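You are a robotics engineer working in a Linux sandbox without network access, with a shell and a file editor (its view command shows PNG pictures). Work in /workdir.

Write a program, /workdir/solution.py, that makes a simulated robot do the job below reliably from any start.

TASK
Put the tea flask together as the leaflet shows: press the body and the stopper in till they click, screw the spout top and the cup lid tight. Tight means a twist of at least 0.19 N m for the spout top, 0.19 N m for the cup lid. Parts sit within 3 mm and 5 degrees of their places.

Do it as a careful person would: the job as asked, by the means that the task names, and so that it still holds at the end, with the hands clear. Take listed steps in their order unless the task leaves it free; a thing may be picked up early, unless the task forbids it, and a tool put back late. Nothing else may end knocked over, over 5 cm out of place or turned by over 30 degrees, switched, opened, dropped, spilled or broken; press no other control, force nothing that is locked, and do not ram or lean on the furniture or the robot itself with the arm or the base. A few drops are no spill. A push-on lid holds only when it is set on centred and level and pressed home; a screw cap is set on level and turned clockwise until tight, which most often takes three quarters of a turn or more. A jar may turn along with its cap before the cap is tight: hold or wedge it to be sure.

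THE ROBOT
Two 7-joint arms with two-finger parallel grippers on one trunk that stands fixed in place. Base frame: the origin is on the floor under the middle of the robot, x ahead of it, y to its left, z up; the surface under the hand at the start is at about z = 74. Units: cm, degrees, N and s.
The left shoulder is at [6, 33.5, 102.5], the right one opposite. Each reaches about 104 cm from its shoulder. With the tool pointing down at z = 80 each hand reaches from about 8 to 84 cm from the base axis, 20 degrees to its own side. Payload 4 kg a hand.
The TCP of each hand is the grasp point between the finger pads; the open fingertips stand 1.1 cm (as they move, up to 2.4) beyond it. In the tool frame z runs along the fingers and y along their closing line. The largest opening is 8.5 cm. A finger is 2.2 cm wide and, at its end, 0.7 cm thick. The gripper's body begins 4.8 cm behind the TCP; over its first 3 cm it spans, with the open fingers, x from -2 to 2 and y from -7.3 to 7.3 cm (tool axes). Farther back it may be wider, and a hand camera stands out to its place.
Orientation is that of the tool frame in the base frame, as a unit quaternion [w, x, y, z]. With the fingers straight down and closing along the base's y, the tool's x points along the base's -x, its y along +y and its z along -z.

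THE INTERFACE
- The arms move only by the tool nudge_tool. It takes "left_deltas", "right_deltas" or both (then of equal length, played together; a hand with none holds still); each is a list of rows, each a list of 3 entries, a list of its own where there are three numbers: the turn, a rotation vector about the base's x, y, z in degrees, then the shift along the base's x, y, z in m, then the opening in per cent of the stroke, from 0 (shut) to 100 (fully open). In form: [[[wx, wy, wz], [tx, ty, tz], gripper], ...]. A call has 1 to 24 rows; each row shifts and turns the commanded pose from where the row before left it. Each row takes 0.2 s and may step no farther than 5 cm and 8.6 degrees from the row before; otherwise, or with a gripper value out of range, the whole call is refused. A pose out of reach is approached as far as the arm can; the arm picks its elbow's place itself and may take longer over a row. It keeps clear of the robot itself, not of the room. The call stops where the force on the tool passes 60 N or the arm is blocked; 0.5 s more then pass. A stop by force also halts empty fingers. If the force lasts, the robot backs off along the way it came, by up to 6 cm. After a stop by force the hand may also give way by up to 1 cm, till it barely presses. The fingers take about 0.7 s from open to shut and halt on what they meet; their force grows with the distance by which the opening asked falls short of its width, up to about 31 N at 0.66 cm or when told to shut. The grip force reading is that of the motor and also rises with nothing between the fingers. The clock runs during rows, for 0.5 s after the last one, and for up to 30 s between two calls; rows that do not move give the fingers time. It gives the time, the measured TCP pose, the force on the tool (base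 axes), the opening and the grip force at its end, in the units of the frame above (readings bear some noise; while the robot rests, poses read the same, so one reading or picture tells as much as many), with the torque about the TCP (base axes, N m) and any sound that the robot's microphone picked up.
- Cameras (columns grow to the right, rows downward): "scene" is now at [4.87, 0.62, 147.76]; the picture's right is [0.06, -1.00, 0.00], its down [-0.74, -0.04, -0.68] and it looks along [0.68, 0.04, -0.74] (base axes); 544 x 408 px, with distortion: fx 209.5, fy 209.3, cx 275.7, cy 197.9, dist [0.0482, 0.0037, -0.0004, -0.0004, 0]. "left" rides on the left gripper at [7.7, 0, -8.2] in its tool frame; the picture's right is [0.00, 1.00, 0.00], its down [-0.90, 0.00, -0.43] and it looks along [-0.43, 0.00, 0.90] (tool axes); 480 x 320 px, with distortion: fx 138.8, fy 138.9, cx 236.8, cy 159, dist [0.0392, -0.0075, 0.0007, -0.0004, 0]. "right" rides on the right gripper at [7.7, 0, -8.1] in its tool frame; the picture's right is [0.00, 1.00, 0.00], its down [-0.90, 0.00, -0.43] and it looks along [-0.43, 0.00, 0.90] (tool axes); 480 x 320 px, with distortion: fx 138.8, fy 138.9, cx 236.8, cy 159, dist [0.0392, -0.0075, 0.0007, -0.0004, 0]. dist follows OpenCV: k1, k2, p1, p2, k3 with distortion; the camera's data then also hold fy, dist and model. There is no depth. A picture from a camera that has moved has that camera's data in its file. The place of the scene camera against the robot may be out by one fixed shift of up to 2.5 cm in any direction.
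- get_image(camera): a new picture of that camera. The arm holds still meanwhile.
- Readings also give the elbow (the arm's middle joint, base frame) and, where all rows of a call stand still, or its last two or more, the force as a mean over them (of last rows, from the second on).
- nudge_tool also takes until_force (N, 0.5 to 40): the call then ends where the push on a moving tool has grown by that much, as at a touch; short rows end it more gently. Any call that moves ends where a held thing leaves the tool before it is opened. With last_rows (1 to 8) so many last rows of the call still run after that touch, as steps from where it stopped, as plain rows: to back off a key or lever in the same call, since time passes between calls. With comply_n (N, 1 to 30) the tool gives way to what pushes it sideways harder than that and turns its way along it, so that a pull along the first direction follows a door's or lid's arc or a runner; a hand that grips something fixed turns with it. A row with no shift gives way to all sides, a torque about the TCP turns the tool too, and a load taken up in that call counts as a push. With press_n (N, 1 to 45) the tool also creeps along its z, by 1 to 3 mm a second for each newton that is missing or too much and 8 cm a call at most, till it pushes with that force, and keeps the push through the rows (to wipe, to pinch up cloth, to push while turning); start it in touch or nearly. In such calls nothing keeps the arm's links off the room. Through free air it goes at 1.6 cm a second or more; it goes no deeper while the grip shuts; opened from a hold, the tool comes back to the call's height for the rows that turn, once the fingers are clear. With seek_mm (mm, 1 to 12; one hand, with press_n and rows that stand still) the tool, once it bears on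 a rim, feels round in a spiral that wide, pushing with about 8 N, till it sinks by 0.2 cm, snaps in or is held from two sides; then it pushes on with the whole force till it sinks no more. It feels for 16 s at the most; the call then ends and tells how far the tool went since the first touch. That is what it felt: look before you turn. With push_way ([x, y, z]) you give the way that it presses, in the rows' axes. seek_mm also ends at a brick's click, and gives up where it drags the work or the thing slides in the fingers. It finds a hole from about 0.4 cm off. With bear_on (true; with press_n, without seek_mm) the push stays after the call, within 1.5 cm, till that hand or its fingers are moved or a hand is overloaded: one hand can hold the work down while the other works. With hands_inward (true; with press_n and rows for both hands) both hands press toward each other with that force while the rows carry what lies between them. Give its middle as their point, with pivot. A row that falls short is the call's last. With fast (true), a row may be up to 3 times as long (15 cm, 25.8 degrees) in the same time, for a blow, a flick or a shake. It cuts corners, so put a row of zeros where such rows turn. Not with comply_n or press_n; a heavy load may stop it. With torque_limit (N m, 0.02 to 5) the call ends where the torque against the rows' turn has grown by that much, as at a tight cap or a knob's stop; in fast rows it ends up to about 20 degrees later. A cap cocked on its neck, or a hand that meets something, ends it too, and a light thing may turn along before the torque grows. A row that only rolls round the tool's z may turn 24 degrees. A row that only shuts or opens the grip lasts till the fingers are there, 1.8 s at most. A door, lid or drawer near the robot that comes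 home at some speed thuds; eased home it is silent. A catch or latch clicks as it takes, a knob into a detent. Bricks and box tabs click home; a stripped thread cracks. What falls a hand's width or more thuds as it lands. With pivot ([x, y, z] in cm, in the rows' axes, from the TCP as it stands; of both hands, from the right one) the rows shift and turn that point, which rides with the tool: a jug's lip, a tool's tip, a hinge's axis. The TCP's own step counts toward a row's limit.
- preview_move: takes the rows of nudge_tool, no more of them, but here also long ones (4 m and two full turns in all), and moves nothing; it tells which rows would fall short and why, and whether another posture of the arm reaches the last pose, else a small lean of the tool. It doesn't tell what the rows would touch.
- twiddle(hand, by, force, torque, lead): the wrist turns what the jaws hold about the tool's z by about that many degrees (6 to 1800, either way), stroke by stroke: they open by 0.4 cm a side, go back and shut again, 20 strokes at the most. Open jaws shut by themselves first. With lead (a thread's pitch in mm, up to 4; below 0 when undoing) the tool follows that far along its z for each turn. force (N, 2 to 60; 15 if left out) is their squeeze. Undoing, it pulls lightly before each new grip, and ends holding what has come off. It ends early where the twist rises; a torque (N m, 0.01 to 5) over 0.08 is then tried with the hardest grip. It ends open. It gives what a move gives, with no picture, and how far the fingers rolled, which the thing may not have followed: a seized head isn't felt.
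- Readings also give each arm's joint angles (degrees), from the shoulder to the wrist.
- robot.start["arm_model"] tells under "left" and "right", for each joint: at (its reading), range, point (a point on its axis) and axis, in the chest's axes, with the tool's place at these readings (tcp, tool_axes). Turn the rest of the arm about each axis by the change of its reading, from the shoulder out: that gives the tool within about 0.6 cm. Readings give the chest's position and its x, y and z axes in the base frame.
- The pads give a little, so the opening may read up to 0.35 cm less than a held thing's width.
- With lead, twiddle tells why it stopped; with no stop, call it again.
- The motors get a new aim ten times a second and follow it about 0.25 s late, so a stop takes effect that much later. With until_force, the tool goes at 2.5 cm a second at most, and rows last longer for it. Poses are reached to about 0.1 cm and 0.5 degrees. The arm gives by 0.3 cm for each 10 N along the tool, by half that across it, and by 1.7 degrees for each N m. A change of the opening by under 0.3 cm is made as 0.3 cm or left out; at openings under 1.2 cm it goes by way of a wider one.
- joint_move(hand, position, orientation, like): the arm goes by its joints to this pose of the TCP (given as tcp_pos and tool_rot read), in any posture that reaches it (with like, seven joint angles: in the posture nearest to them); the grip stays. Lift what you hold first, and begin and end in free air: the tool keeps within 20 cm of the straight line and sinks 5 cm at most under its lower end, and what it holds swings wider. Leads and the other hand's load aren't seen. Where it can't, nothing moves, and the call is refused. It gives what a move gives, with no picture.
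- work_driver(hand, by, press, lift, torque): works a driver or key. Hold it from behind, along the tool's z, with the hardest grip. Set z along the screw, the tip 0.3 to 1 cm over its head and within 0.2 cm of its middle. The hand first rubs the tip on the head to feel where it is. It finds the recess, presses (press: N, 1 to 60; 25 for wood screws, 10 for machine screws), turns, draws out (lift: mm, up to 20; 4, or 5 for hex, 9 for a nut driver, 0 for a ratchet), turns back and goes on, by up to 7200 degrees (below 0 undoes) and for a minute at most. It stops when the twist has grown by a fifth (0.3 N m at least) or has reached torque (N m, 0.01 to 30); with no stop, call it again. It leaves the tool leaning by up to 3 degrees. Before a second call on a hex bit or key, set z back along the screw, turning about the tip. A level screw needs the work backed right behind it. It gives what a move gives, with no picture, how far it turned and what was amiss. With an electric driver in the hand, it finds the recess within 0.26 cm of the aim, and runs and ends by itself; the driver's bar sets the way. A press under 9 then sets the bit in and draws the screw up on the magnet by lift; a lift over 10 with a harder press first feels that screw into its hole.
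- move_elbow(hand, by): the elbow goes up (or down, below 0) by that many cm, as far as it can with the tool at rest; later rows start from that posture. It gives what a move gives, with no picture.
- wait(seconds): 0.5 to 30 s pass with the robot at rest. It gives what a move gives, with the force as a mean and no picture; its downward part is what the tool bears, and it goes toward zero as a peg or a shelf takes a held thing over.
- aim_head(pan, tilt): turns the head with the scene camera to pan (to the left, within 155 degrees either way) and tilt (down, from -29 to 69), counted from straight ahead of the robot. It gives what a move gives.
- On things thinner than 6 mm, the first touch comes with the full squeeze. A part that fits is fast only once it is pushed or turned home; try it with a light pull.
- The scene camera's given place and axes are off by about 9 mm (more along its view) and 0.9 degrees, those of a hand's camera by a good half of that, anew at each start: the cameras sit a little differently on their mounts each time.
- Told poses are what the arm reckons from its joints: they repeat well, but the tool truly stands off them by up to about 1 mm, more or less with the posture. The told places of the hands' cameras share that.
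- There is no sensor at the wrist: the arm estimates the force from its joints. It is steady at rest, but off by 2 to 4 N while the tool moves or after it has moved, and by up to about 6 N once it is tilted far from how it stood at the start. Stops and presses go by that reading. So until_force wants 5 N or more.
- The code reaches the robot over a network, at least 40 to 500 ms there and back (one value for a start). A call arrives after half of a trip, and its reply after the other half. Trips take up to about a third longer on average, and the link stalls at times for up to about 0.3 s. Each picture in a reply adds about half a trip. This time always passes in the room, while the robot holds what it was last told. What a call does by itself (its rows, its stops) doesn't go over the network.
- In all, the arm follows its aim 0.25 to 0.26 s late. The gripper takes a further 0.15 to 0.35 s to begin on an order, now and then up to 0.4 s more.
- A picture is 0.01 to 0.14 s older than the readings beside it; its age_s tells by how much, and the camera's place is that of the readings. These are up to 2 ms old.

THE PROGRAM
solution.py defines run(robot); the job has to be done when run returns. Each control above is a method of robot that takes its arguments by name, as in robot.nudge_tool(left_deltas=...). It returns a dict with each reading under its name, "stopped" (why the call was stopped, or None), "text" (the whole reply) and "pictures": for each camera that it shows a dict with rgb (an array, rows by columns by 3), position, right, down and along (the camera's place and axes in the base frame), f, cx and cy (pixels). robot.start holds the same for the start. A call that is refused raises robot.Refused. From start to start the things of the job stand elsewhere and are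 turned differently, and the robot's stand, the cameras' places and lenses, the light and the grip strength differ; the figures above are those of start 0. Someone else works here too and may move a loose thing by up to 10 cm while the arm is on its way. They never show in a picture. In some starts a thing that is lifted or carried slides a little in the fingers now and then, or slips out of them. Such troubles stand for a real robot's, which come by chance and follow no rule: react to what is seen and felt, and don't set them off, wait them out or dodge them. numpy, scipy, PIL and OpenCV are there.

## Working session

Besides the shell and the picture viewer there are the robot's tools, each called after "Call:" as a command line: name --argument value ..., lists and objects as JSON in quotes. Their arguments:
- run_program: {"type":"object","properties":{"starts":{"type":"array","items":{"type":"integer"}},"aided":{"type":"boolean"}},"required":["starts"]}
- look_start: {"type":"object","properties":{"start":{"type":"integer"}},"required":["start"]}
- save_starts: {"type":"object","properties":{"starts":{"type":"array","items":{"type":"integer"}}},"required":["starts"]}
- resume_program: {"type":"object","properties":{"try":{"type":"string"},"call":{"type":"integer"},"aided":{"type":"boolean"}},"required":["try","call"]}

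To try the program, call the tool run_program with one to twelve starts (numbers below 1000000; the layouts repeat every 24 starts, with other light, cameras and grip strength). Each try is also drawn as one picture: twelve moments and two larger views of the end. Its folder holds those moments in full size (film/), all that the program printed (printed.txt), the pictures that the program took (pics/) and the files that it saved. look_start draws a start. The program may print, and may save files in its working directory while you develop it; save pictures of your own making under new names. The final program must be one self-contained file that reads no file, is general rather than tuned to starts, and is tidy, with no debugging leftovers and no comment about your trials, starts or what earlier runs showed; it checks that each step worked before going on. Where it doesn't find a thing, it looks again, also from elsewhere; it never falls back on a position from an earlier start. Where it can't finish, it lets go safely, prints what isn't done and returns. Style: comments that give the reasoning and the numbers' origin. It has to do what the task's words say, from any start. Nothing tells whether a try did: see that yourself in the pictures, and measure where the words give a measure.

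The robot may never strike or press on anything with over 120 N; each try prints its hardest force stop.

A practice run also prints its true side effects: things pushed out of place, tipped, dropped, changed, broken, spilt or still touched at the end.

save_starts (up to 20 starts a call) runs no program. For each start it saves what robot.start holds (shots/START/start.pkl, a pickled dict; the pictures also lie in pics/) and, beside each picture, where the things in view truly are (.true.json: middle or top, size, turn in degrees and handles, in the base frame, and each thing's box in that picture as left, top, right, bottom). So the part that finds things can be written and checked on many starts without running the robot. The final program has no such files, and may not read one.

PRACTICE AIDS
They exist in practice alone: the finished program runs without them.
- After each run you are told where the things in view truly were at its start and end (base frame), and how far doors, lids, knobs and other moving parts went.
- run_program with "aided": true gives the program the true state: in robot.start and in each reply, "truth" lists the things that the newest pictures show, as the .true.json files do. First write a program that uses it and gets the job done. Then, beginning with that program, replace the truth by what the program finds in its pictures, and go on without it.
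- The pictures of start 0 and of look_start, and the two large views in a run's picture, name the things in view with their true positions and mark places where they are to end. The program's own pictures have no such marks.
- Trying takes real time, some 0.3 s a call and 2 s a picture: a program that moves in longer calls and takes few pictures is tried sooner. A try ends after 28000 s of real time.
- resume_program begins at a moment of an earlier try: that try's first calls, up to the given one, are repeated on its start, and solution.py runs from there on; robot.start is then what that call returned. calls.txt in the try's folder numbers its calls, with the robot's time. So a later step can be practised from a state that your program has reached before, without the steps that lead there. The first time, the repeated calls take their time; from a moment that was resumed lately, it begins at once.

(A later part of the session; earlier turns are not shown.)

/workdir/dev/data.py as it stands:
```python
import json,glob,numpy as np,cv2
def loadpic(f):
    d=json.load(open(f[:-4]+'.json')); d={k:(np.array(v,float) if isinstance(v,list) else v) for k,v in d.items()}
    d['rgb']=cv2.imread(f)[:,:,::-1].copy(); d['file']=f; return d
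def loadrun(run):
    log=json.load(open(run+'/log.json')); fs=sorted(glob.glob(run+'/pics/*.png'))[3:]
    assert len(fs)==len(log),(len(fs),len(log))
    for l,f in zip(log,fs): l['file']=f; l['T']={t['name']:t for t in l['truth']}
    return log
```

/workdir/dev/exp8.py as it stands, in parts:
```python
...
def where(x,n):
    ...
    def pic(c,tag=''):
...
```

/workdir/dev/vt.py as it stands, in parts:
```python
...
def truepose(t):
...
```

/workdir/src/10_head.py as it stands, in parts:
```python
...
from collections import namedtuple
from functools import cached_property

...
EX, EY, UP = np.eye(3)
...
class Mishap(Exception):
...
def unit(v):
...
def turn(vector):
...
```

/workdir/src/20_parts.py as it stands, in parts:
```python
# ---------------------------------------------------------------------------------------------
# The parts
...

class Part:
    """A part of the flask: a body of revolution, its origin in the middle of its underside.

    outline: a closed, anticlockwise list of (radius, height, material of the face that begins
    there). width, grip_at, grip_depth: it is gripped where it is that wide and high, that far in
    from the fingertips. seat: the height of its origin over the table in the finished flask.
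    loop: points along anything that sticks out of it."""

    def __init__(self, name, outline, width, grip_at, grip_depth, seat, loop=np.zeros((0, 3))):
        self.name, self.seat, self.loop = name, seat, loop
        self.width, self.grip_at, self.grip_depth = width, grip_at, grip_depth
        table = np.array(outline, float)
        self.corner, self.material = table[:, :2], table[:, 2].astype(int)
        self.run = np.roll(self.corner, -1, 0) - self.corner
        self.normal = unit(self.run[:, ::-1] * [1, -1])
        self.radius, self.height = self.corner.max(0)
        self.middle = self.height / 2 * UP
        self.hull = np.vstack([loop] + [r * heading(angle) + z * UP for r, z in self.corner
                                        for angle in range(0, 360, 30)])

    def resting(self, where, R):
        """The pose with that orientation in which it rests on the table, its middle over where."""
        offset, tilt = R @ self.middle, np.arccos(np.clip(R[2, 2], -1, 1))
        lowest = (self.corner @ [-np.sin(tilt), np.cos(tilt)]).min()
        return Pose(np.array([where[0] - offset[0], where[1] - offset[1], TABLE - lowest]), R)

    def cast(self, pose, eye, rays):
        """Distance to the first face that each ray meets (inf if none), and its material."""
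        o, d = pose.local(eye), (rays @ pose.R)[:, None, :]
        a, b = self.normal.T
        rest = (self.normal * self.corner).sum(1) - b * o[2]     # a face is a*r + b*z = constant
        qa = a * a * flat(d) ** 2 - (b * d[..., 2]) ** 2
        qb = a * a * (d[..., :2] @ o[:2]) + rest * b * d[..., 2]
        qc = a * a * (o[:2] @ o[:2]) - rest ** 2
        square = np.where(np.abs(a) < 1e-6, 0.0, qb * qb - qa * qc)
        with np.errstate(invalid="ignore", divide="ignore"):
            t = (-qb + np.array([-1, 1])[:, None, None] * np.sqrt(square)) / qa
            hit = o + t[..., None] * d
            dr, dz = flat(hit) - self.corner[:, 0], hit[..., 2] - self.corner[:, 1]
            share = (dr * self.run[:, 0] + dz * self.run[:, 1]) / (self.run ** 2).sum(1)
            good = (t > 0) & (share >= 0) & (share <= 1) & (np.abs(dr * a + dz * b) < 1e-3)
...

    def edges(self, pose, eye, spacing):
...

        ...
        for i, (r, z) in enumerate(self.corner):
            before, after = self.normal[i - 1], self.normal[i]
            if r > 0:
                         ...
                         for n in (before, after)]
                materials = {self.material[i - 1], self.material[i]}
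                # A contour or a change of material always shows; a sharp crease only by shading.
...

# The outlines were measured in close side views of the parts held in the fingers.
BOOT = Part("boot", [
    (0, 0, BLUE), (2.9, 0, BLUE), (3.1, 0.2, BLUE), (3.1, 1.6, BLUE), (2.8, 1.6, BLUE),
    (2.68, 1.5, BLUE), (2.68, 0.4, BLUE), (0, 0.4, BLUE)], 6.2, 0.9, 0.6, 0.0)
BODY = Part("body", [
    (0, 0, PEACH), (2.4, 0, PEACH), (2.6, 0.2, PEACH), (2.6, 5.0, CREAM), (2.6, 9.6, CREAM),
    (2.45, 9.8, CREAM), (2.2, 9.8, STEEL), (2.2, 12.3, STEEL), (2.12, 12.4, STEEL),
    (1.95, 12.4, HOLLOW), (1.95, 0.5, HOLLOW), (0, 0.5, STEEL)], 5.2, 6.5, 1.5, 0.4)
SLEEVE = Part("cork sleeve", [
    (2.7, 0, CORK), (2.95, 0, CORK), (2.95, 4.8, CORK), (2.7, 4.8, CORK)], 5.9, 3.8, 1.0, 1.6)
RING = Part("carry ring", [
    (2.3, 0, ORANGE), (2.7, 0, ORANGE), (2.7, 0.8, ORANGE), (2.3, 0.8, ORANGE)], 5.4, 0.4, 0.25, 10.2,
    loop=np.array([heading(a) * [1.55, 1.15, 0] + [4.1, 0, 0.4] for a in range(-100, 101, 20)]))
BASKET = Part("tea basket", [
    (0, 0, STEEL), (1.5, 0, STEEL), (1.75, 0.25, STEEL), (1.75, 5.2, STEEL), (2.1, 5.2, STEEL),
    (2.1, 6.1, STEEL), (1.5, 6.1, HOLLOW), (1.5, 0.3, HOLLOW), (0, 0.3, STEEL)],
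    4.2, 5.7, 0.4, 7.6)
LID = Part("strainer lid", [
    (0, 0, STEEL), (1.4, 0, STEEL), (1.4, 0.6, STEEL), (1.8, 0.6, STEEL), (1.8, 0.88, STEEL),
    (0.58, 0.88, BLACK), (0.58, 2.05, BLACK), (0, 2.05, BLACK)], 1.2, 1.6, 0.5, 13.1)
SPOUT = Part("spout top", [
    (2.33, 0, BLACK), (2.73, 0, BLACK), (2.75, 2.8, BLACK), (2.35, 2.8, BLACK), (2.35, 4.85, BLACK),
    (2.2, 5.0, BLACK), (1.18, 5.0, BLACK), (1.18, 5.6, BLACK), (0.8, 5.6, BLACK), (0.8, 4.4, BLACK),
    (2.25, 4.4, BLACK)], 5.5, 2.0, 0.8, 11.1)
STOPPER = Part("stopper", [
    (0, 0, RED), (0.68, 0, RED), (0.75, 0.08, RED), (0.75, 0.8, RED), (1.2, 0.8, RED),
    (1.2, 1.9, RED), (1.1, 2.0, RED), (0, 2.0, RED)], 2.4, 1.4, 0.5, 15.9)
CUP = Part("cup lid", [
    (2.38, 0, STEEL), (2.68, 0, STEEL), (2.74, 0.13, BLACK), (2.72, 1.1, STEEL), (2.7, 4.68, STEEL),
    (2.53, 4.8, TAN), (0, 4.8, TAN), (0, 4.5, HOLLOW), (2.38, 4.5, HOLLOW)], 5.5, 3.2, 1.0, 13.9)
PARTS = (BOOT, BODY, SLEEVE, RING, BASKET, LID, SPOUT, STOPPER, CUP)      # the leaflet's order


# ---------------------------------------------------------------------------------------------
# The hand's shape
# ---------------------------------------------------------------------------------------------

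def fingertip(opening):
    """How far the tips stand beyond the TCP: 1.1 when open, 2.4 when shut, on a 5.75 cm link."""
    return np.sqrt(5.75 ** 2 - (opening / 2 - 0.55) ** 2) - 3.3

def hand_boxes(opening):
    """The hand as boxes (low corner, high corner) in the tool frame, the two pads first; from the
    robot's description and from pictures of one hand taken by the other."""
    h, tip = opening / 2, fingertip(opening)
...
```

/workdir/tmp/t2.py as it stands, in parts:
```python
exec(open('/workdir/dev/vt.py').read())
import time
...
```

View /workdir/tmp/a.png

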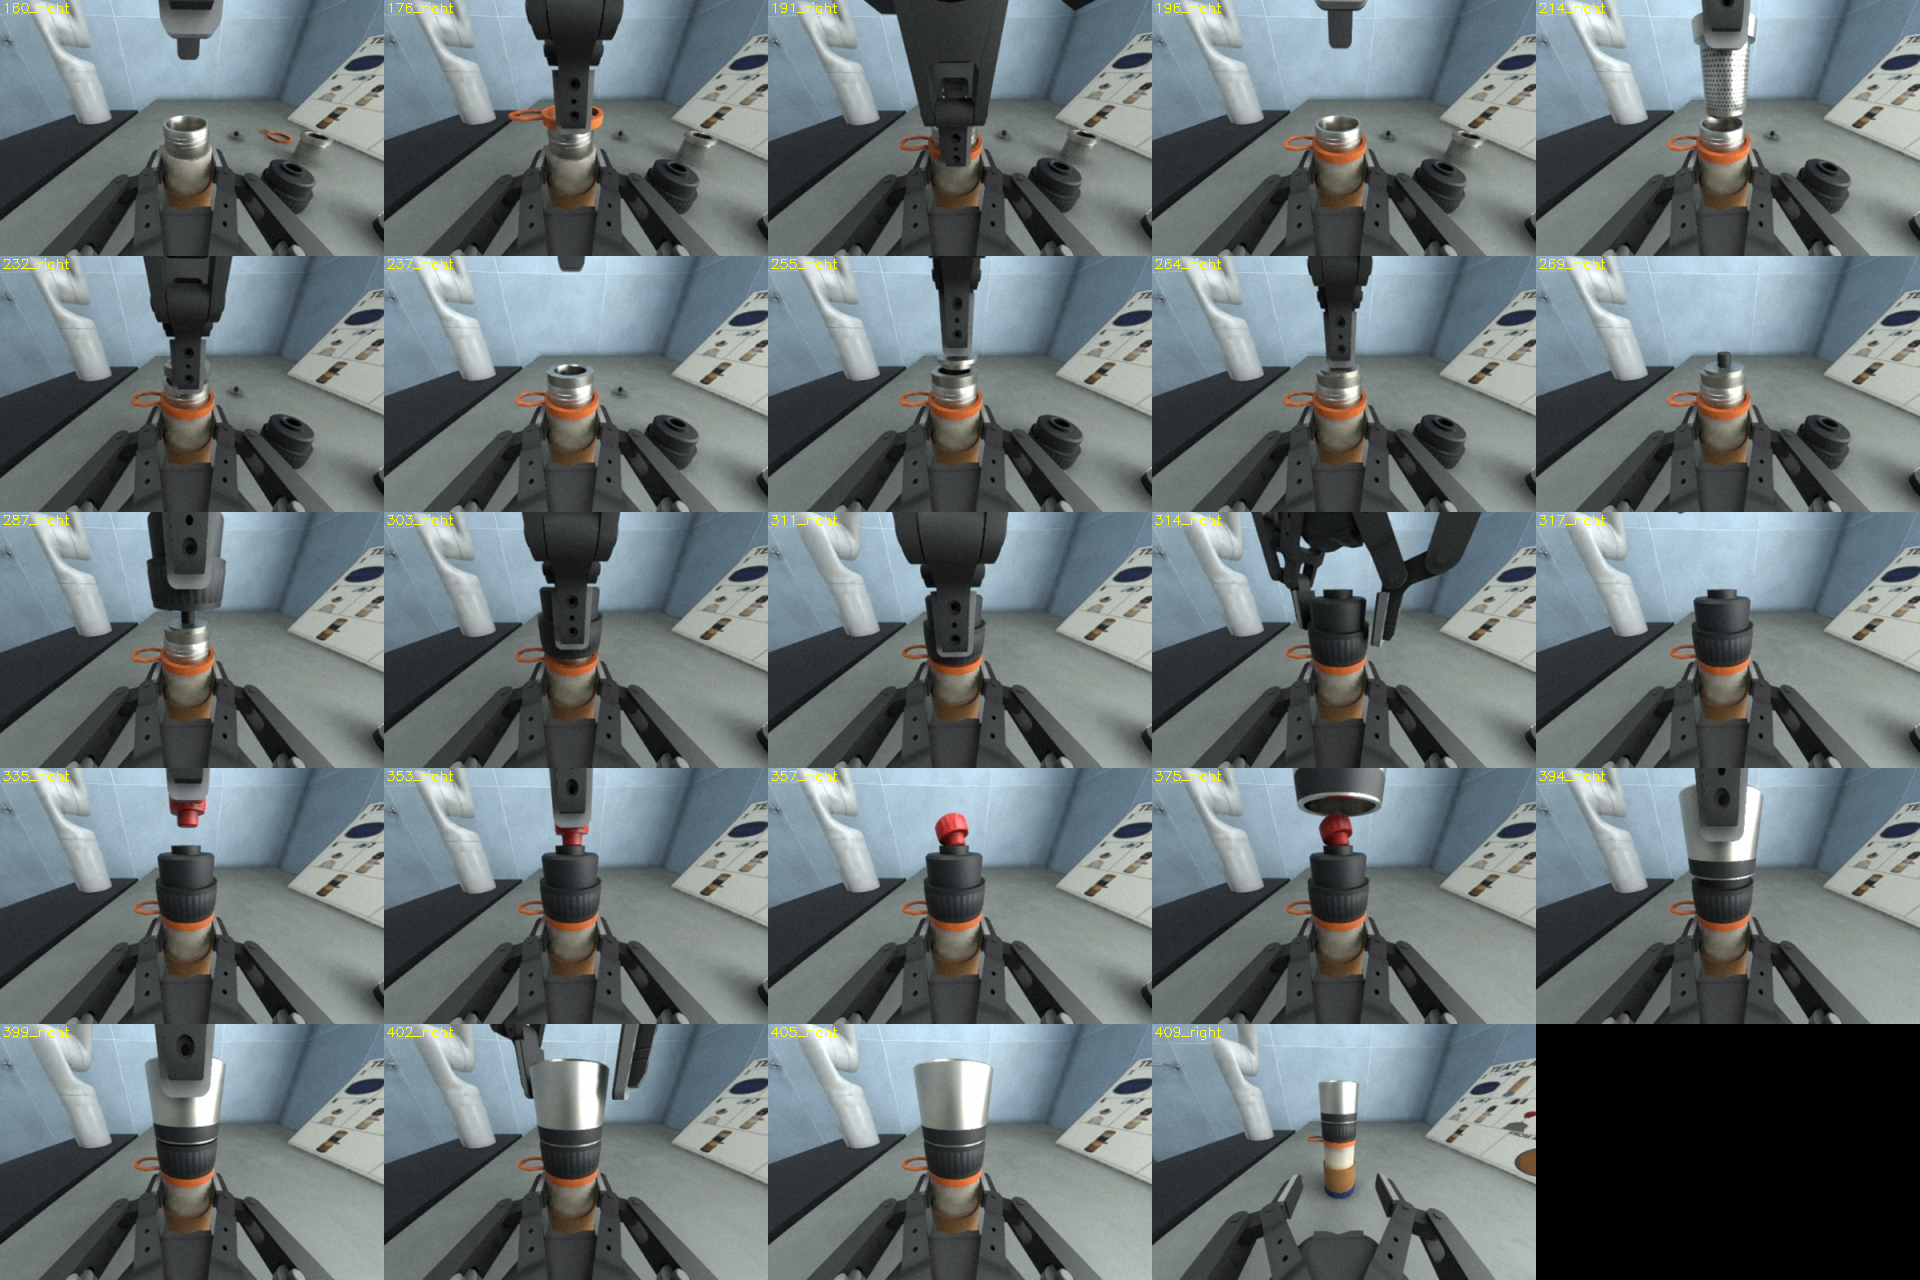

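View /workdir/tmp/b.png

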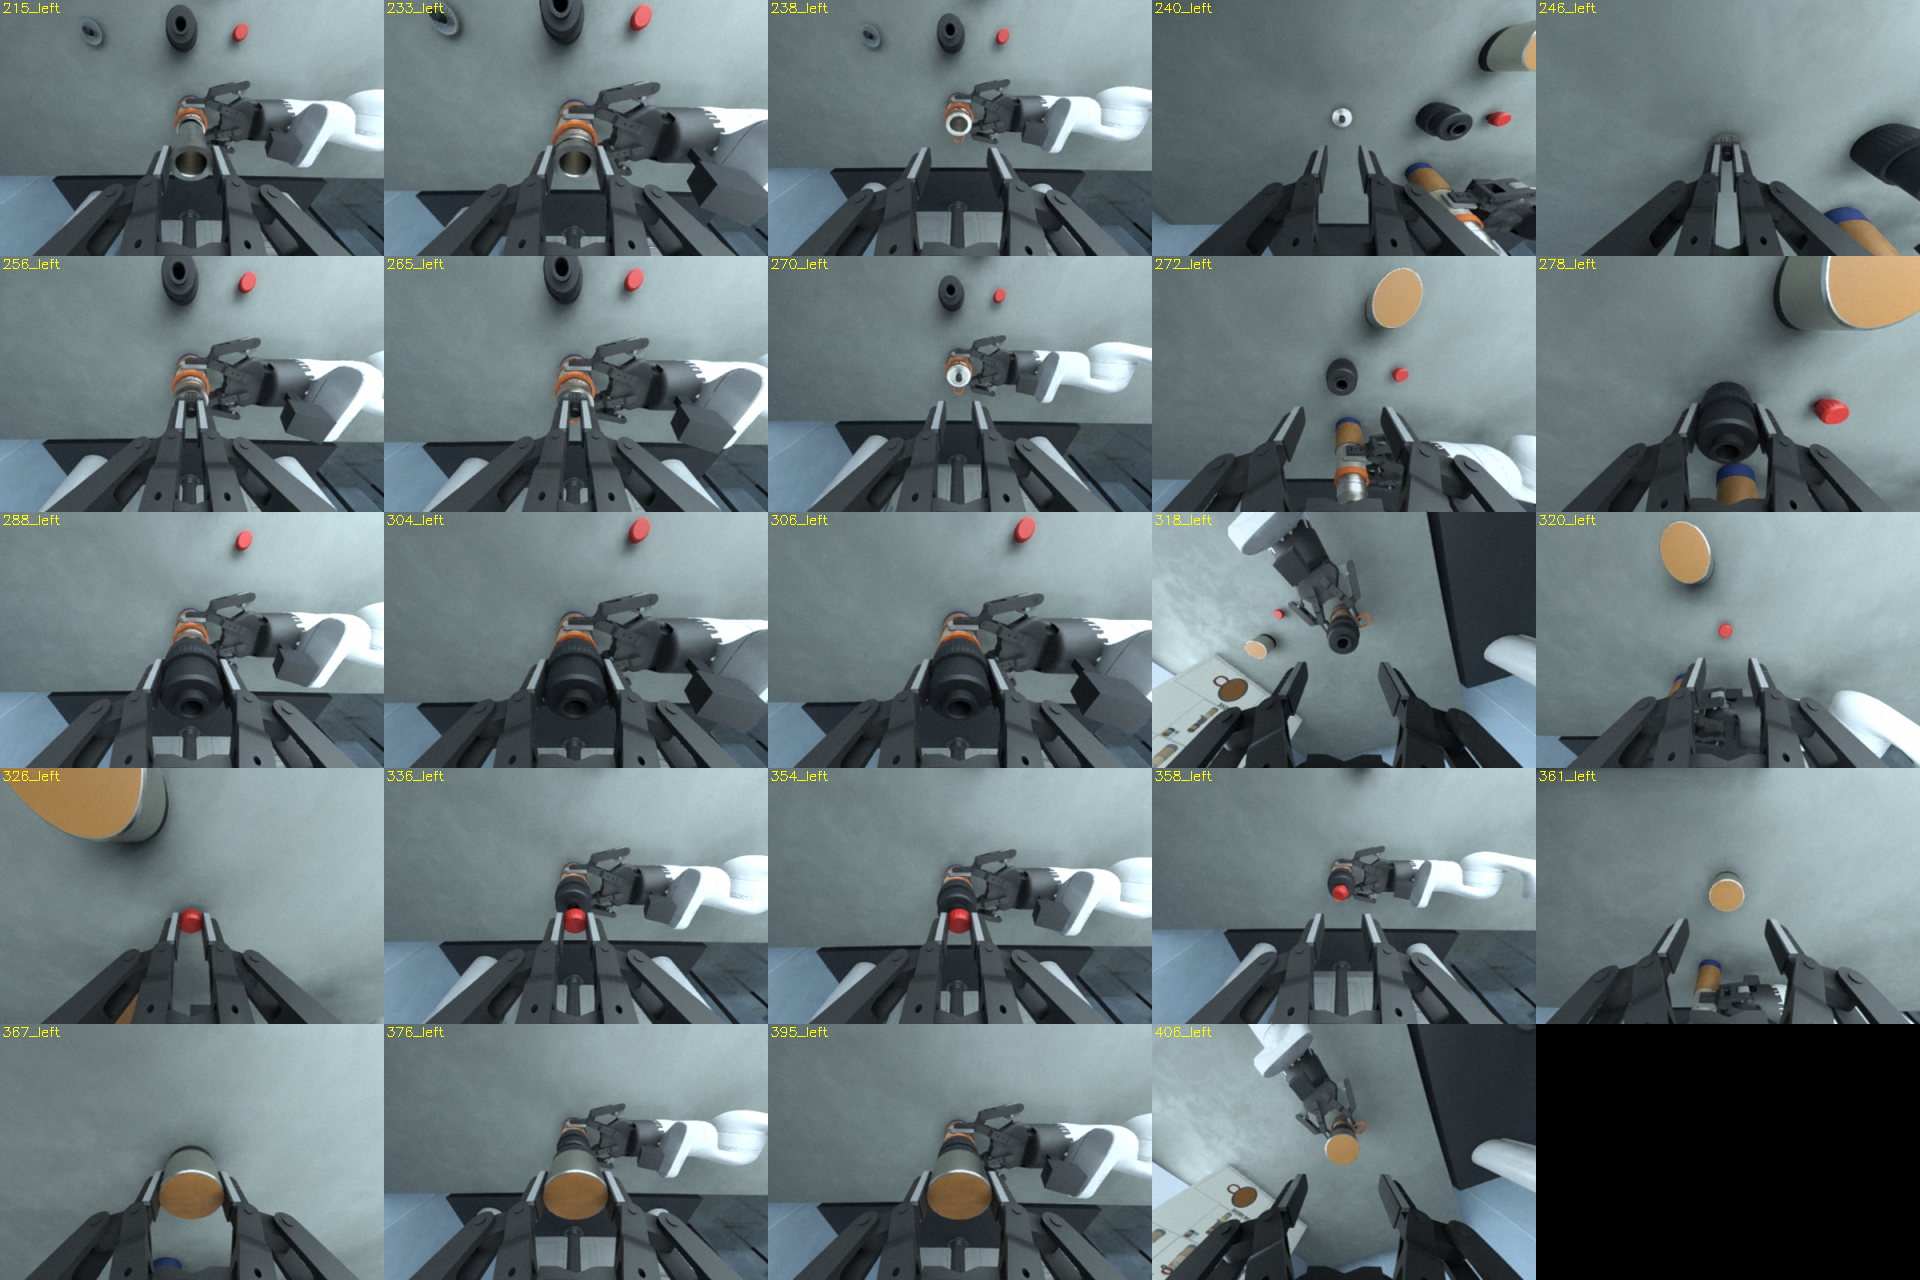

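```bash
cd /workdir; cp -r src tmp/src_v0; python3 - <<'EOF'
import re
s=open('src/20_parts.py').read()
a=s.index('class Part:'); b=s.index('    def resting(')
s=s[:a]+'''class Part:
    """A body of revolution, its origin in the middle of its underside.

    outlines: closed, anticlockwise lists of (radius, height, material of the face that begins
    there). reach: the fingertips come down to that height on it. tilts: the angles of its axis at
    which it can rest on the table. loop: points along anything that sticks out of it."""

    def __init__(self, name, outlines, reach, tilts, loop=np.zeros((0, 3))):
        self.name, self.reach, self.tilts, self.loop = name, reach, tilts, loop
        self.outlines = [np.array(outline, float) for outline in outlines]
        table = np.vstack(self.outlines)
        self.corner, self.material = table[:, :2], table[:, 2].astype(int)
        self.run = np.vstack([np.roll(o, -1, 0) for o in self.outlines])[:, :2] - self.corner
        self.normal = unit(self.run[:, ::-1] * [1, -1])
        self.previous = np.concatenate([np.roll(rows, 1) for rows in np.split(
            np.arange(len(table)), np.cumsum([len(o) for o in self.outlines])[:-1])])
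        self.radius, self.height = self.corner.max(0)
        self.middle = self.height / 2 * UP
        self.hull = np.vstack([loop] + [r * heading(angle) + z * UP for r, z in self.corner
                                        for angle in range(0, 360, 30)])

    def orientations(self, tilt):
        return [leaning(yaw, tilt) for yaw in (range(0, 360, 15) if tilt % 180 else [0])]

    def width(self, low, high):
        """Its greatest width between two heights."""
        z0, z1 = self.corner[:, 1], self.corner[:, 1] + self.run[:, 1]
        return 2 * self.corner[(np.maximum(z0, z1) > low) & (np.minimum(z0, z1) < high), 0].max()

    def grip(self, pose, R):
        """The pose in which a tool with orientation R grips it, and its width there.

        Its axis passes through the pads 1 cm from their tips, and they go as far along it as they
        may: from above to its reach, from below to just past its middle."""
        axis = pose.R[:, 2]
        tips = np.array([[-1.1, 0, 1.0], [1.1, 0, 1.0]]) @ R.T
        if axis @ R[:, 2] < 0.1:
            width, along = self.width(self.reach, np.inf), self.reach - (tips @ axis).min()
        else:
            end = min(self.height - 0.15, max(2.5, 0.55 * self.height))
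            width, along = self.width(0, end), end - (tips @ axis).max()
        centre = pose.p + along * axis
        centre[2] = max(centre[2], TABLE + 0.15 - tips[:, 2].min())
        return Pose(centre - (fingertip(width) - 1.0) * R[:, 2], R), width

    def footprints(self, pose):
        """Rows of (x, y, x, y, radius, top): strips with round ends that cover it from above."""
        inset = min(0.4 * self.radius, self.height / 2)
        ends = pose.world(np.outer([inset, self.height - inset], UP))
        top = pose.world(self.hull)[:, 2].max()
        rows = [[*ends[0, :2], *ends[1, :2], self.radius, top]]
        if len(self.loop):
            rows.append([*ends[0, :2], *pose.world(self.loop.mean(0))[:2], 1.3, top])
        return rows

'''+s[b:]
s=s.replace("before, after = self.normal[i - 1], self.normal[i]","before, after = self.normal[self.previous[i]], self.normal[i]")
s=s.replace("materials = {self.material[i - 1], self.material[i]}","materials = {self.material[self.previous[i]], self.material[i]}")
a=s.index('# The outlines were measured'); b=s.index('# ------',a)
s=s[:a]+'''# The outlines were measured in close side views of the parts held in the fingers.
BOOT = Part("boot", [[
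    (0, 0, BLUE), (2.9, 0, BLUE), (3.1, 0.2, BLUE), (3.1, 1.6, BLUE), (2.8, 1.6, BLUE),
    (2.68, 1.5, BLUE), (2.68, 0.4, BLUE), (0, 0.4, BLUE)]], 0.3, (0, 90, 180))
BODY = Part("body", [[
    (0, 0, PEACH), (2.4, 0, PEACH), (2.6, 0.2, PEACH), (2.6, 5.0, CREAM), (2.6, 9.6, CREAM),
    (2.45, 9.8, CREAM), (2.2, 9.8, STEEL), (2.2, 12.3, STEEL), (2.12, 12.4, STEEL),
    (1.95, 12.4, HOLLOW), (1.95, 0.5, HOLLOW), (0, 0.5, STEEL)]], 7.0, (90, 0, 180))
SLEEVE = Part("cork sleeve", [[
    (2.7, 0, CORK), (2.95, 0, CORK), (2.95, 4.8, CORK), (2.7, 4.8, CORK)]], 3.0, (0, 90))
RING = Part("carry ring", [[
    (2.3, 0, ORANGE), (2.7, 0, ORANGE), (2.7, 0.8, ORANGE), (2.3, 0.8, ORANGE)]], 0.15, (0,),
    loop=np.array([heading(a) * [1.55, 1.15, 0] + [4.1, 0, 0.4] for a in range(-100, 101, 20)]))
BASKET = Part("tea basket", [[
    (0, 0, STEEL), (1.5, 0, STEEL), (1.75, 0.25, STEEL), (1.75, 5.2, STEEL), (2.1, 5.2, STEEL),
    (2.1, 6.1, STEEL), (1.5, 6.1, HOLLOW), (1.5, 0.3, HOLLOW), (0, 0.3, STEEL)]], 5.3, (0, 86, 180))
LID = Part("strainer lid", [[
    (0, 0, STEEL), (1.4, 0, STEEL), (1.4, 0.6, STEEL), (1.8, 0.6, STEEL), (1.8, 0.88, STEEL),
    (0.58, 0.88, BLACK), (0.58, 2.05, BLACK), (0, 2.05, BLACK)]], 1.1, (0, 136))
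SPOUT = Part("spout top", [[
    (2.33, 0, BLACK), (2.73, 0, BLACK), (2.75, 2.8, BLACK), (2.35, 2.8, BLACK), (2.35, 4.85, BLACK),
    (2.2, 5.0, BLACK), (1.18, 5.0, BLACK), (1.18, 5.6, BLACK), (0.8, 5.6, BLACK), (0.8, 4.4, BLACK),
    (2.25, 4.4, BLACK)]], 1.2, (0, 90, 147))
STOPPER = Part("stopper", [[
    (0, 0, RED), (0.68, 0, RED), (0.75, 0.08, RED), (0.75, 0.8, RED), (1.2, 0.8, RED),
    (1.2, 1.9, RED), (1.1, 2.0, RED), (0, 2.0, RED)]], 0.95, (0, 90, 180))
CUP = Part("cup lid", [[
    (2.38, 0, STEEL), (2.68, 0, STEEL), (2.74, 0.13, BLACK), (2.72, 1.1, STEEL), (2.7, 4.68, STEEL),
    (2.53, 4.8, TAN), (0, 4.8, TAN), (0, 4.5, HOLLOW), (2.38, 4.5, HOLLOW)]], 2.2, (0, 90, 180))
PARTS = (BOOT, BODY, SLEEVE, RING, BASKET, LID, SPOUT, STOPPER, CUP)      # the leaflet's order

# Heights over the table of a part's underside, which follow from the outlines. mouth: there it
# begins to fit closely on its host. stop: the hand lowers it that far. seat: there it ends.
# The caps stop on their threads, two turns of 0.35 cm above their seats. The sleeve stops where the
# palm nears the neck, and slides the rest of the way.
Joint = namedtuple("Joint", "host mouth stop seat")
JOINTS = {BOOT: Joint(None, 0.0, 0.0, 0.0), BODY: Joint(BOOT, 1.6, 0.4, 0.4),
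          SLEEVE: Joint(BODY, 10.2, 4.6, 1.6), RING: Joint(BODY, 12.8, 10.2, 10.2),
          BASKET: Joint(BODY, 12.8, 7.6, 7.6), LID: Joint(BASKET, 13.7, 13.1, 13.1),
          SPOUT: Joint(BODY, 13.7, 11.8, 11.1), STOPPER: Joint(SPOUT, 16.7, 15.9, 15.9),
          CUP: Joint(SPOUT, 16.1, 14.65, 13.9)}
PRESSED, SCREWED = (BODY, STOPPER), (SPOUT, CUP)


def assembled(parts):
    """These parts in their seats, as one part; it can be gripped like the body."""
    outlines = [part.outlines[0] + [0, JOINTS[part].seat, 0] for part in parts]
    return Part("flask", outlines, JOINTS[BODY].seat + BODY.reach, (0,))


'''+s[b:]
s+='''

@lru_cache(maxsize=None)
def hand_points(opening, first_box=0):
    """Points at most 2 cm apart on the surface of the hand's boxes, from the given box on."""
    clouds = []
    for low, high in hand_boxes(opening)[first_box:]:
        ticks = [np.linspace(a, b, int(np.ceil((b - a) / 2)) + 1) for a, b in zip(low, high)]
        cloud = np.stack(np.meshgrid(*ticks), -1).reshape(-1, 3)
        clouds.append(cloud[((cloud == low) | (cloud == high)).any(1)])
    return np.vstack(clouds)
'''
open('src/20_parts.py','w').write(s)
s=open('src/10_head.py').read()
s=s.replace("from functools import cached_property","from functools import cached_property, lru_cache")
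open('src/10_head.py','w').write(s)
s=open('src/30_vision.py').read()
s+='''

def likeliest(picture, part, tilts, area, others, count=3):
    """Sightings of a part resting at any of these tilts within an area, the best first."""
    picture.exclude(others)
    sightings = []
    for tilt in tilts:
        for pose in scan(picture, part, part.orientations(tilt), area, count):
            score, fit = examine(picture, part, pose, others=others)
            # Seen from below most parts have few edges, which are easily matched by chance.
            sightings.append(Sighting(score * (0.88 if tilt > 120 else 1), fit))
    return sorted(sightings, key=lambda sighting: -sighting.score)


def square(spot, half):
    return (spot[0] - half, spot[0] + half), (spot[1] - half, spot[1] + half)


class Mount:
    """How a camera sits off its told place, learnt from its views of parts standing on the table.

    Each stay of a part is one unknown spot, and all views of it must agree. shift is how far (cm)
    the camera may be off, slack how far the spots may be from where they are believed to be."""

    def __init__(self, shift, slack):
        self.spread, self.slack = np.repeat([shift, 1.0], 3), slack
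        self.error, self.notes, self.spots = np.zeros(6), [], {}

    def correct(self, picture):
        picture.pose = picture.told @ Pose(self.error[:3], turn(self.error[3:]))

    def note(self, picture, part, pose, others, stay, believed):
        """Keeps where a part appears to be, seen from the camera, with the weight that this has."""
        fit = fit_edges(picture, part, pose, (0.5, 0.5, 0.5), others=others, reach=3.0)
        if fit.match > 0.5 and fit.share > 0.6:
            R, point = picture.pose.R, picture.pose.local(fit.pose.world(part.middle))
            # The outline's own errors add about 0.5 mm, and 2 % to a distance told by size.
            variance = (np.linalg.inv(R.T @ fit.information @ R + 1e-3 * np.eye(3))
                        + 0.05 ** 2 * np.eye(3) + 0.02 ** 2 * np.outer(point, point))
            self.spots.setdefault(stay, believed.world(part.middle))
            self.notes.append((list(self.spots).index(stay), *picture.told, point,
                               np.linalg.cholesky(np.linalg.inv(variance)).T))

    def solve(self):
        if not self.notes:
            return
        which, eyes, axes, points, weights = map(np.array, zip(*self.notes))
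        spots = np.array(list(self.spots.values()))

        def misfit(x):
            moves = x[6:].reshape(-1, 2)
            told = np.einsum("ni,nij->nj", (spots + moves @ np.eye(2, 3))[which] - eyes, axes)
            off = (told - x[:3]) @ turn(x[3:6]) - points
            return np.concatenate([np.einsum("nij,nj->ni", weights, off).ravel(),
                                   x[:6] / self.spread, moves.ravel() / self.slack])

        x = np.concatenate([self.error, np.zeros(2 * len(spots))])
        for loss in ("soft_l1", "cauchy"):          # the first converges widely, the second drops strays
            x = least_squares(misfit, x, loss=loss, max_nfev=40).x
        self.error = x[:6]
'''
open('src/30_vision.py','w').write(s)
EOF
cat > src/40_arms.py <<'EOF'
# ---------------------------------------------------------------------------------------------
# The arms
# ---------------------------------------------------------------------------------------------

UPPER_ARM, FOREARM, HAND = 42.1, 31.4, 30.95       # link lengths, from the robot's arm model
STROKE = 8.5

Load = namedtuple("Load", "part pose width")       # a held part, its pose in the tool frame


class Hand:
    """One arm: its readings, its moves, and what it can reach."""

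    def __init__(self, robot, side):
        self.robot, self.side = robot, side
        self.sign = 1 if side == "left" else -1
        self.shoulder = np.array([6.0, 33.5 * self.sign, 102.5])
        self.home = Pose(np.array([24.0, 37.0 * self.sign, 101.0]), pointing(0))
        self.aim, self.load = STROKE, None
        self.read(robot.start)

    def read(self, reply):
        w, x, y, z = reply[self.side + "_tool_rot"]
        self.pose = Pose(np.array(reply[self.side + "_tcp_pos"], float),
                         Rotation.from_quat([x, y, z, w]).as_matrix())
        self.opening = reply[self.side + "_grip_width"]
        self.elbow = np.array(reply[self.side + "_elbow"], float)
        self.roll = -self.sign * reply[self.side + "_joint angles"][6]      # anticlockwise from above

    def call(self, control, **arguments):
        try:
            reply = getattr(self.robot, control)(**arguments)
        except self.robot.Refused as refusal:
            raise Mishap(f"the {self.side} arm refused a move: {refusal}") from refusal
        self.read(reply)
        return reply

    def play(self, way, step=4.0, rest=1, **options):
        """Goes through these poses in rows of step cm at most. Returns the last reply.

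        The rows start from the measured pose, so the resting rows at the end matter: without them
        the reading lags, and the next move overshoots by as much."""
        rows, last, grip = [], self.pose, float(np.clip(100 * self.aim / STROKE, 0, 100))
        for pose in way:
            shift, swing = pose.p - last.p, turn_between(last.R, pose.R)
            count = int(max(np.linalg.norm(shift) / step, np.linalg.norm(swing) / 8.2)) + 1
            rows += count * [[(swing / count).tolist(), (shift / count / 100).tolist(), grip]]
            last = pose
        rows += rest * [[[0, 0, 0], [0, 0, 0], grip]]
        for first in range(0, len(rows), 24):
            reply = self.call("nudge_tool", **{self.side + "_deltas": rows[first:first + 24]}, **options)
            if reply["stopped"]:
                break
        if self.load and self.aim == 0 and not self.holds(self.load.width):
            raise Mishap(f"the {self.load.part.name} slipped out of the fingers")
        return reply

    def move(self, *way, **options):
        """A move that must reach its end."""
        stopped = self.play(way, **options)["stopped"]
        if stopped or np.linalg.norm(self.pose.p - way[-1].p) > 1.0:
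            raise Mishap(f"the {self.side} arm fell short: {stopped}")

    def settle(self, goal, tolerance=0.05):
        """Moves to a pose close by. The joints stick a little, so it may take a few goes."""
        for _ in range(5):
            if (np.linalg.norm(self.pose.p - goal.p) < tolerance
                    and np.linalg.norm(turn_between(self.pose.R, goal.R)) < 0.5):
                break
            self.move(goal, step=2.0)

    def feel_down(self, goal, step, force):
        """Goes to a pose below, or till it touches. Returns how far above that pose it ended."""
        self.play([goal], step, until_force=force)
        return self.pose.p[2] - goal.p[2]

    def swing(self, goal, posture):
        """Goes to a pose by the joints, which can turn the wrist over as rows can't."""
        x, y, z, w = Rotation.from_matrix(goal.R).as_quat().tolist()
        self.call("joint_move", hand=self.side, position=goal.p.tolist(), orientation=[w, x, y, z],
                  like=posture)
        self.move(goal)

    def open(self, opening=STROKE):
        self.aim = min(opening, STROKE)
        self.play([], rest=2)
        self.load = None

    def close(self, width):
        """Shuts the fingers with their whole force, and tells whether they hold something that wide."""
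        self.aim = 0
        self.play([], rest=2)
        return self.holds(width)

    def holds(self, width):
        return -0.45 < self.opening - width < 0.3        # the pads give by up to 0.35 cm

    def boxes(self, own_camera):
        """The arm as frames with boxes in them, without those that its own camera sits in or behind."""
        boxes = hand_boxes(np.clip(self.opening, 0, STROKE))
        if own_camera:
            return [(self.pose, boxes[:-4])]
        wrist = self.pose.p - HAND * self.pose.R[:, 2]
        x, y, z = unit(self.elbow - wrist)
        forearm = Pose(wrist, leaning(bearing([x, y]), np.degrees(np.arccos(z))))
        return [(self.pose, boxes), (forearm, np.array([[(-5, -5, -5), (5, 5, FOREARM + 5)]]))]

    def azimuth(self, spot):
        return bearing(spot - self.shoulder)

    def angles(self, tool):
        """A pose's yaw and pitch, the yaw wound the way in which the wrist has to turn to it."""
        yaw, azimuth = bearing(tool.R[:, 1]) + 90, self.azimuth(tool.p)
        wound = self.roll / 2 if tool is self.pose else 0
        pitch = np.degrees(np.arctan2(tool.R[:, 2] @ heading(yaw), -tool.R[2, 2]))
        return azimuth + wound + wrap(yaw - azimuth - wound), pitch

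    def strain(self, tool):
        """0 for a pose that is easy to hold with the elbow up, rising to infinity at the arm's limits.

        These are the stretched arm, the roll's end (175 degrees), the wrist's bend (117), and the
        straight wrist, where small moves make the elbow swing widely."""
        z = tool.R[:, 2]
        reach = tool.p - HAND * z - self.shoulder
        span = np.linalg.norm(reach)
        if not 27 < span < UPPER_ARM + FOREARM - 1.2:
            return np.inf
        way, along = reach / span, (FOREARM ** 2 - UPPER_ARM ** 2 + span ** 2) / (2 * span)
        upward = unit(UP - way[2] * way)
        forearm = (along * way - np.sqrt(FOREARM ** 2 - along ** 2) * upward) / FOREARM
        hinge = unit(np.cross(forearm, z))
        bend, roll, twist = np.degrees(np.arccos(np.clip(
            [forearm @ z, -hinge @ tool.R[:, 1], hinge @ np.cross(way, -upward)], -1, 1)))
        if not 10 < bend < 110 or roll > 152 or twist > 125:
            return np.inf
        return ramp(bend, 28, 10) + ramp(roll, 60, 152) + ramp(twist, 60, 125) + ramp(span, 69, 73)


EOF
cat > src/50_plan.py <<'EOF'
# ---------------------------------------------------------------------------------------------
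# Planning
# ---------------------------------------------------------------------------------------------

# The flask is built where the left hand reaches it from above and the right one from the side.
HOME = np.array([43.0, -5.0, TABLE])
HOLD_HEIGHT = 8.3         # the right hand holds the bare stretch of body between sleeve and ring
WATCH_FROM = 8.0          # or waits that far back, clear of the left hand's fingers
PLAY = 2.0                # the fingers open that much wider than a part

Grasp = namedtuple("Grasp", "cost hand tool width")


def level_pose(flask, back, height=HOLD_HEIGHT):
    """The right hand's pose beside the flask: level, pointing left, its camera on top."""
    return Pose(np.array([flask[0], flask[1] - 0.7 - back, TABLE + height]), pointing(90, 90))


class Bench:
    """What is known of the table, and the moves that this allows.

    Everything counts as solid down to the table, so a hand that is clear in some pose can also
    get there, and away, straight from above."""

    def __init__(self, left, right):
        self.left, self.right = left, right
        self.leaflet = None
        self.poses = {}               # of the parts that lie about, and of the flask
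        self.flask = BOOT             # what has been built so far
        self.station = None           # "watching" or "holding" while the right hand is at the flask

    @property
    def site(self):
        """Where the flask is, or is to be."""
        pose = self.poses.get(self.flask)
        near = pose is not None and flat(pose.p - HOME) < (3 if self.flask is BOOT else 11)
        return pose.p if near else HOME

    def others(self, part):
        return [(other, pose) for other, pose in self.poses.items() if other is not part]

    def work_zone(self, finished):
        """The right arm's room at the flask; with finished, also the most that it and the flask take."""
        x, y, _ = self.site
        back = 0 if self.station == "holding" and not finished else WATCH_FROM
        rows = [[x, y - 4 - (0 if finished else back), x, y - 6 - back, 7.5, TABLE + 10.5],
                [x, y - 13, x, y - 30 - back, 5.0, TABLE + 18],
                [x, y - 32, x, y - 32 - back, 7.0, 140.0]]
        return rows + finished * [[x - 2.6, y, x + 2.6, y, 3.1, TABLE + 18.7]]

    def obstacles(self, hand, without=None, planned=False):
        """Footprints of all that this hand must avoid; with planned, while the flask is being built."""
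        other = self.right if hand is self.left else self.left
        rows = [[-50, 150, 200, 150, 100, 200], [25, -155, 200, -155, 100, 100]]   # wall, other kit
        for part, pose in self.others(without):
            rows += part.footprints(pose)
        if planned or (self.station and hand is self.left):
            rows += self.work_zone(planned)
        else:
            rows.append([*other.home.p[:2], *other.shoulder[:2], 9.0, 200])
        return np.array(rows)

    def gaps(self, points, obstacles):
        """How far each point is beside, and how far above, each obstacle and the leaflet."""
        start, run = obstacles[:, :2], obstacles[:, 2:4] - obstacles[:, :2]
        offset = points[:, None, :2] - start
        share = np.clip((offset * run).sum(2) / ((run * run).sum(1) + 1e-9), 0, 1)
        beside = flat(offset - share[..., None] * run) - obstacles[:, 4]
        above = points[:, 2:] - obstacles[:, 5]
        if self.leaflet is None:
            return beside, above
        x, y, z = self.leaflet.pose.local(points).T + [[1.0], [0], [0]]       # it is known to 1 cm
        slope = Leaflet.SLOPE[2] / Leaflet.SLOPE[0]
        return (np.column_stack([beside, np.maximum(-x, np.abs(y) - 22.5)]),
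                np.column_stack([above, z - np.clip(slope * x, 0, 28)]))

    def clearance(self, points, obstacles):
        return np.maximum(*self.gaps(points, obstacles)).min()

    def way(self, hand, start, goal, load, obstacles):
        """Poses that lead from start to goal over everything between, or None if there are none.
        A load stays as low as it can, so that it doesn't fall far if it slips."""
        points = hand_points(STROKE if load is None else load.width)
        if load is not None:
            points = np.vstack([points, load.pose.world(load.part.hull)])
        first, last = np.array(hand.angles(start)), np.array(hand.angles(goal))
        count = int(max(flat(goal.p - start.p) / 3.3, np.linalg.norm(last - first) / 8)) + 2
        poses = [Pose(start.p + s * (goal.p - start.p), pointing(*(first + s * (last - first))))
                 for s in np.linspace(0, 1, count)]
        margin, heights = 2.5 if load is None else 1.6, []
        for pose in poses:
            cloud = pose.world(points)
            beside, above = self.gaps(cloud, obstacles)
            near = beside < np.where(above < -40, 0.0, 2.0)        # what is too high can only be passed
            lowest = min(cloud[:, 2].min() - TABLE, above[near].min(initial=np.inf))
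            heights.append(max(pose.p[2] + margin - lowest,
                               pose.p[2] if load is None else min(start.p[2], goal.p[2])))
        heights = np.max([np.pad(heights, 1, "edge")[k:k + count] for k in range(3)], 0)
        heights = np.minimum(np.maximum.accumulate(heights), np.maximum.accumulate(heights[::-1])[::-1])
        if heights.max() > 118:
            return None
        poses = [Pose(np.array([*pose.p[:2], z]), pose.R) for pose, z in zip(poses, heights)]
        return poses[:1] + poses + poses[-1:] + [goal]          # a pause keeps each corner square

    def hover(self, part, pose, tool, width):
        """The pose over a grip from which the camera sees the part whole, past the fingertips."""
        lowest = tool.world(hand_points(min(width + PLAY, STROKE)))[:, 2].min()
        return tool.shifted(max(5.0, pose.world(part.hull)[:, 2].max() + 2.5 - lowest) * UP)

    def difficulty(self, hand, part, pose, tool, width, obstacles):
        """The cost of gripping or releasing a part so; infinite if it can't be done."""
        cost = hand.strain(tool)
        if cost < np.inf:
            cost += hand.strain(self.hover(part, pose, tool, width).shifted(3 * UP))
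        if cost == np.inf:
            return cost
        opening = min(width + PLAY, STROKE)
        body = tool.world(hand_points(opening, 8))              # palm, wrist and camera
        room = self.clearance(tool.world(hand_points(opening)), obstacles)
        if (room < 0.35 or body[:, 2].min() < TABLE + 0.7
                or tool.world(hand_points(opening, 4))[:, 2].min() < TABLE + 0.3
                or self.clearance(body, np.array(part.footprints(pose))) < 0.2):
            return np.inf
        return cost + 3 * ramp(room, 2.0, 0.0) ** 2

    def grasps(self, hand, part, pose, pitches, planned=False):
        """The ways in which this hand can grip a part, the easiest first."""
        if part is RING:            # the loop must lie between the fingers
            yaws = bearing(pose.R[:, 0]) + np.array([0, 12, -12, 180, 192, 168])
        elif 20 < pose.tilt < 160:
            yaws = bearing(pose.R[:, 2]) + np.array([0, 180])
        else:
            yaws = hand.azimuth(pose.p) + np.arange(-120, 121, 20)
        obstacles, found = self.obstacles(hand, part, planned), []
        for yaw, pitch in product(yaws, pitches):
            tool, width = part.grip(pose, pointing(yaw, pitch))
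            cost = self.difficulty(hand, part, pose, tool, width, obstacles) + abs(pitch) / 40
            if cost < np.inf:
                found.append(Grasp(cost + abs(wrap(yaw - hand.azimuth(pose.p))) / 300, hand, tool, width))
        return sorted(found, key=lambda grasp: grasp.cost)

    def ready(self, part, pose):
        """Whether the building can go on with a part there: the flask on its site, any other part
        upright, out of the right arm's way, and free for the left hand from straight above."""
        if pose.tilt > 20 or part is self.flask:
            return pose.tilt <= 20 and flat(pose.p - self.site) < 3
        return (self.clearance(pose.world(part.hull), np.array(self.work_zone(True))) > 1.5
                and bool(self.grasps(self.left, part, pose, [0], planned=True)))

    def free_spots(self, part, near, lying=False):
        """Spots where a part would have room, the best first and no two close together."""
        if part is self.flask and not lying:
            return [HOME]
        spots = grid(np.arange(38.0, 72, 1.5), np.arange(-26.0, 38, 1.5))
        extent = part.height / 2 + 1 if lying else part.radius + (1.5 if part is RING else 0)
        room = self.gaps(spots, self.obstacles(self.left, part, planned=not lying))[0].min(1) - extent
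        cost = (3 * ramp(room, 5.5, 1.0) + flat(spots - near) / 40
                + ramp(np.abs(flat(spots - self.left.shoulder) - 52), 8, 18))
        cost[(room < 1.5) | (flat(spots - self.left.shoulder) > 69)] = np.inf
        best = []
        while len(best) < 12 and cost.min() < np.inf:
            best.append(spots[cost.argmin()])
            cost[flat(spots - best[-1]) < 5] = np.inf
        return best

    def releases(self, hand, start, load, spot, tilt):
        """Poses in which a load held at start can be let go at a spot with a tilt, the easiest first:
        each as (cost, the tool's pose, the part's pose)."""
        part, (yaw, pitch) = load.part, hand.angles(start)
        axis = start.R @ load.pose.R[:, 2]
        lean = np.degrees(np.arctan2(axis @ heading(yaw), axis[2]))
        leans = (180, -180) if abs(lean) > 175 else (lean,)
        obstacles, found = self.obstacles(hand, part), []
        for lean, offset in product(leans, range(-140, 141, 20)):
            new_pitch = pitch + lean - np.sign(lean) * tilt
            if not -50 < new_pitch < 75:
                continue
            R = pointing(hand.azimuth(spot) + offset, new_pitch)
            pose = part.resting(spot, R @ load.pose.R)
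            tool = pose @ load.pose.inverse()
            drop = max(0, TABLE + 0.1 - tool.world(hand_points(load.width)[:36])[:, 2].min())
            tool = tool.shifted(drop * UP)
            cost = self.difficulty(hand, part, pose, tool, load.width, obstacles)
            if drop < 1.5 and cost < np.inf and self.clearance(pose.world(part.hull), obstacles) > 1.0:
                found.append((cost + drop + abs(offset) / 300, tool, pose))
        return sorted(found, key=lambda release: release[0])

    def carry(self, hand, start, load, spots, tilt, good):
        """The first release at one of the spots that the arm can get to and that is good."""
        for spot in spots:
            for _, tool, pose in self.releases(hand, start, load, spot, tilt)[:4]:
                if good(pose):
                    way = self.way(hand, start, tool, load, self.obstacles(hand, load.part))
                    if way and all(hand.strain(step) < np.inf for step in way[::2]):
                        return tool, pose
        return None

    def transfer(self, part, pose, hands, tilt, spots, good):
        """A grasp and a release that bring a part to one of the spots with a tilt, or None."""
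        turning = abs(pose.tilt - tilt) > 20
        pitches = (-45, -38, -30, 45, 52, 60, 68) if turning else (0, 15, 25, 35, 45, -15, -30)
        grasps = sorted((grasp for hand in hands for grasp in self.grasps(hand, part, pose, pitches)),
                        key=lambda grasp: grasp.cost)
        for grasp in grasps[:16]:
            load = Load(part, grasp.tool.inverse() @ pose, grasp.width)
            release = self.carry(grasp.hand, grasp.tool, load, spots, tilt, good)
            if release:
                return grasp, release
        return None

    def next_move(self, part, hands):
        """A transfer that makes a part ready, or failing that one after which another can."""
        @lru_cache(maxsize=None)
        def has_room(spot):
            return self.ready(part, Pose(np.array(spot), np.eye(3)))

        def direct(pose, hands):
            # A flat part that is let go at a slant of less than its tipping angle falls upright.
            slants = (0, 30, 50) if part in (BOOT, LID) and pose.tilt > 20 else (0,)
            spots = [spot for spot in self.free_spots(part, pose.world(part.middle))
                     if part is RING or has_room(tuple(spot))]
            for slant in slants:
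                move = self.transfer(part, pose, hands, slant, spots,
                                     lambda end: part is not RING or self.ready(part, end))
                if move:
                    return move
            return None

        pose = self.poses[part]
        move = direct(pose, hands)
        both = (self.left,) if self.station else (self.left, self.right)
        spots = self.free_spots(part, (HOME + pose.p) / 2, lying=True)[:5]
        for tilt in sorted(part.tilts):
            if move is None and pose.tilt - 115 < tilt < pose.tilt + 20:
                move = self.transfer(part, pose, hands, tilt, spots, lambda end: direct(end, both))
        return move

    def view(self, hand, spot, distance, turned=0, aside=(0, 0)):
        """A pose from which this hand's camera sees a spot that far beyond the TCP, or None."""
        obstacles, best = self.obstacles(hand), (np.inf, None)
        for yaw, pitch in product((0, 30, -30, 60, -60), (0, 15, 30, 45)):
            R = pointing(hand.azimuth(spot) + turned + yaw, pitch)
            tool = Pose(spot - R @ [1.0 + aside[0], aside[1], distance], R)
            cost = hand.strain(tool) + hand.strain(tool.shifted(4 * UP)) + abs(yaw) / 30 + pitch / 30
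            if cost < best[0] and self.clearance(tool.world(hand_points(STROKE)), obstacles) > 2.5:
                best = (cost, tool)
        return best[1]


EOF
sed -i 's/^from functools import cached_property, lru_cache/from functools import cached_property, lru_cache\nfrom itertools import product/' src/10_head.py
cat > tmp/p1.py <<'EOF'
exec(open('/workdir/dev/vt.py').read())
import time
class FR:
    def __init__(s,st): s.start=st
def setup(k):
    st=pickle.load(open(f'shots/{k}/start.pkl','rb')); r=FR(st)
    L,Rr=Hand(r,'left'),Hand(r,'right'); B=Bench(L,Rr)
    for t in json.load(open(f'shots/{k}/pics/000_scene.true.json'))['things']:
        if t['name'] in NM:
            P=NM[t['name']]; p=truepose(t); B.poses[P]=P.resting(p.world(P.middle),p.R)
    if os.path.exists(f'tmp/lf{k}.pkl'): B.leaflet=Leaflet(*pickle.load(open(f'tmp/lf{k}.pkl','rb')))
    return B,st
if __name__=='__main__' and len(sys.argv)>1 and sys.argv[1]=='lf':
    for k in range(24):
        B,st=setup(k); pic=Picture('scene',st['pictures']['scene'],[]); pic.survey_table(None,1); lf=Leaflet.find(pic)
        names=[t['name'] for t in json.load(open(f'shots/{k}/pics/000_scene.true.json'))['things'] if t['name'] not in NM]
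        print(k,len(B.poses),None if lf is None else (lf.pose.p[:2].round(),round(bearing(lf.pose.R[:,0]))),names[:3])
        if lf: pickle.dump((lf.pose.p,bearing(lf.pose.R[:,0])),open(f'tmp/lf{k}.pkl','wb'))
EOF
python3 tmp/p1.py lf
```

```text
0 9 (array([90., -6.]), 0) []
1 9 None []
2 9 (array([83.,  3.]), 0) []
3 9 (array([88.,  0.]), 0) []
4 9 (array([83., 15.]), -6) ['leaflet']
5 9 (array([ 81., -10.]), 0) ['leaflet']
6 9 (array([ 91., -14.]), 0) []
7 9 (array([85., 12.]), -3) []
8 9 (array([87.,  6.]), -3) []
9 9 (array([85., -1.]), 0) []
10 9 None []
11 9 (array([84.,  1.]), 0) []
12 9 (array([86.,  5.]), 0) []
13 9 (array([79., -5.]), 0) ['leaflet']
14 9 (array([80.,  6.]), 0) []
15 9 (array([87.,  2.]), 0) []
16 9 (array([ 91., -10.]), -12) []
17 9 (array([82., -7.]), 0) []
18 9 (array([79., -3.]), -3) []
19 9 (array([84., -9.]), -3) []
20 9 (array([85.,  1.]), 0) []
21 9 (array([80.,  3.]), 0) ['leaflet']
22 9 (array([ 81., -11.]), 0) []
23 9 (array([87., -2.]), -9) []
```

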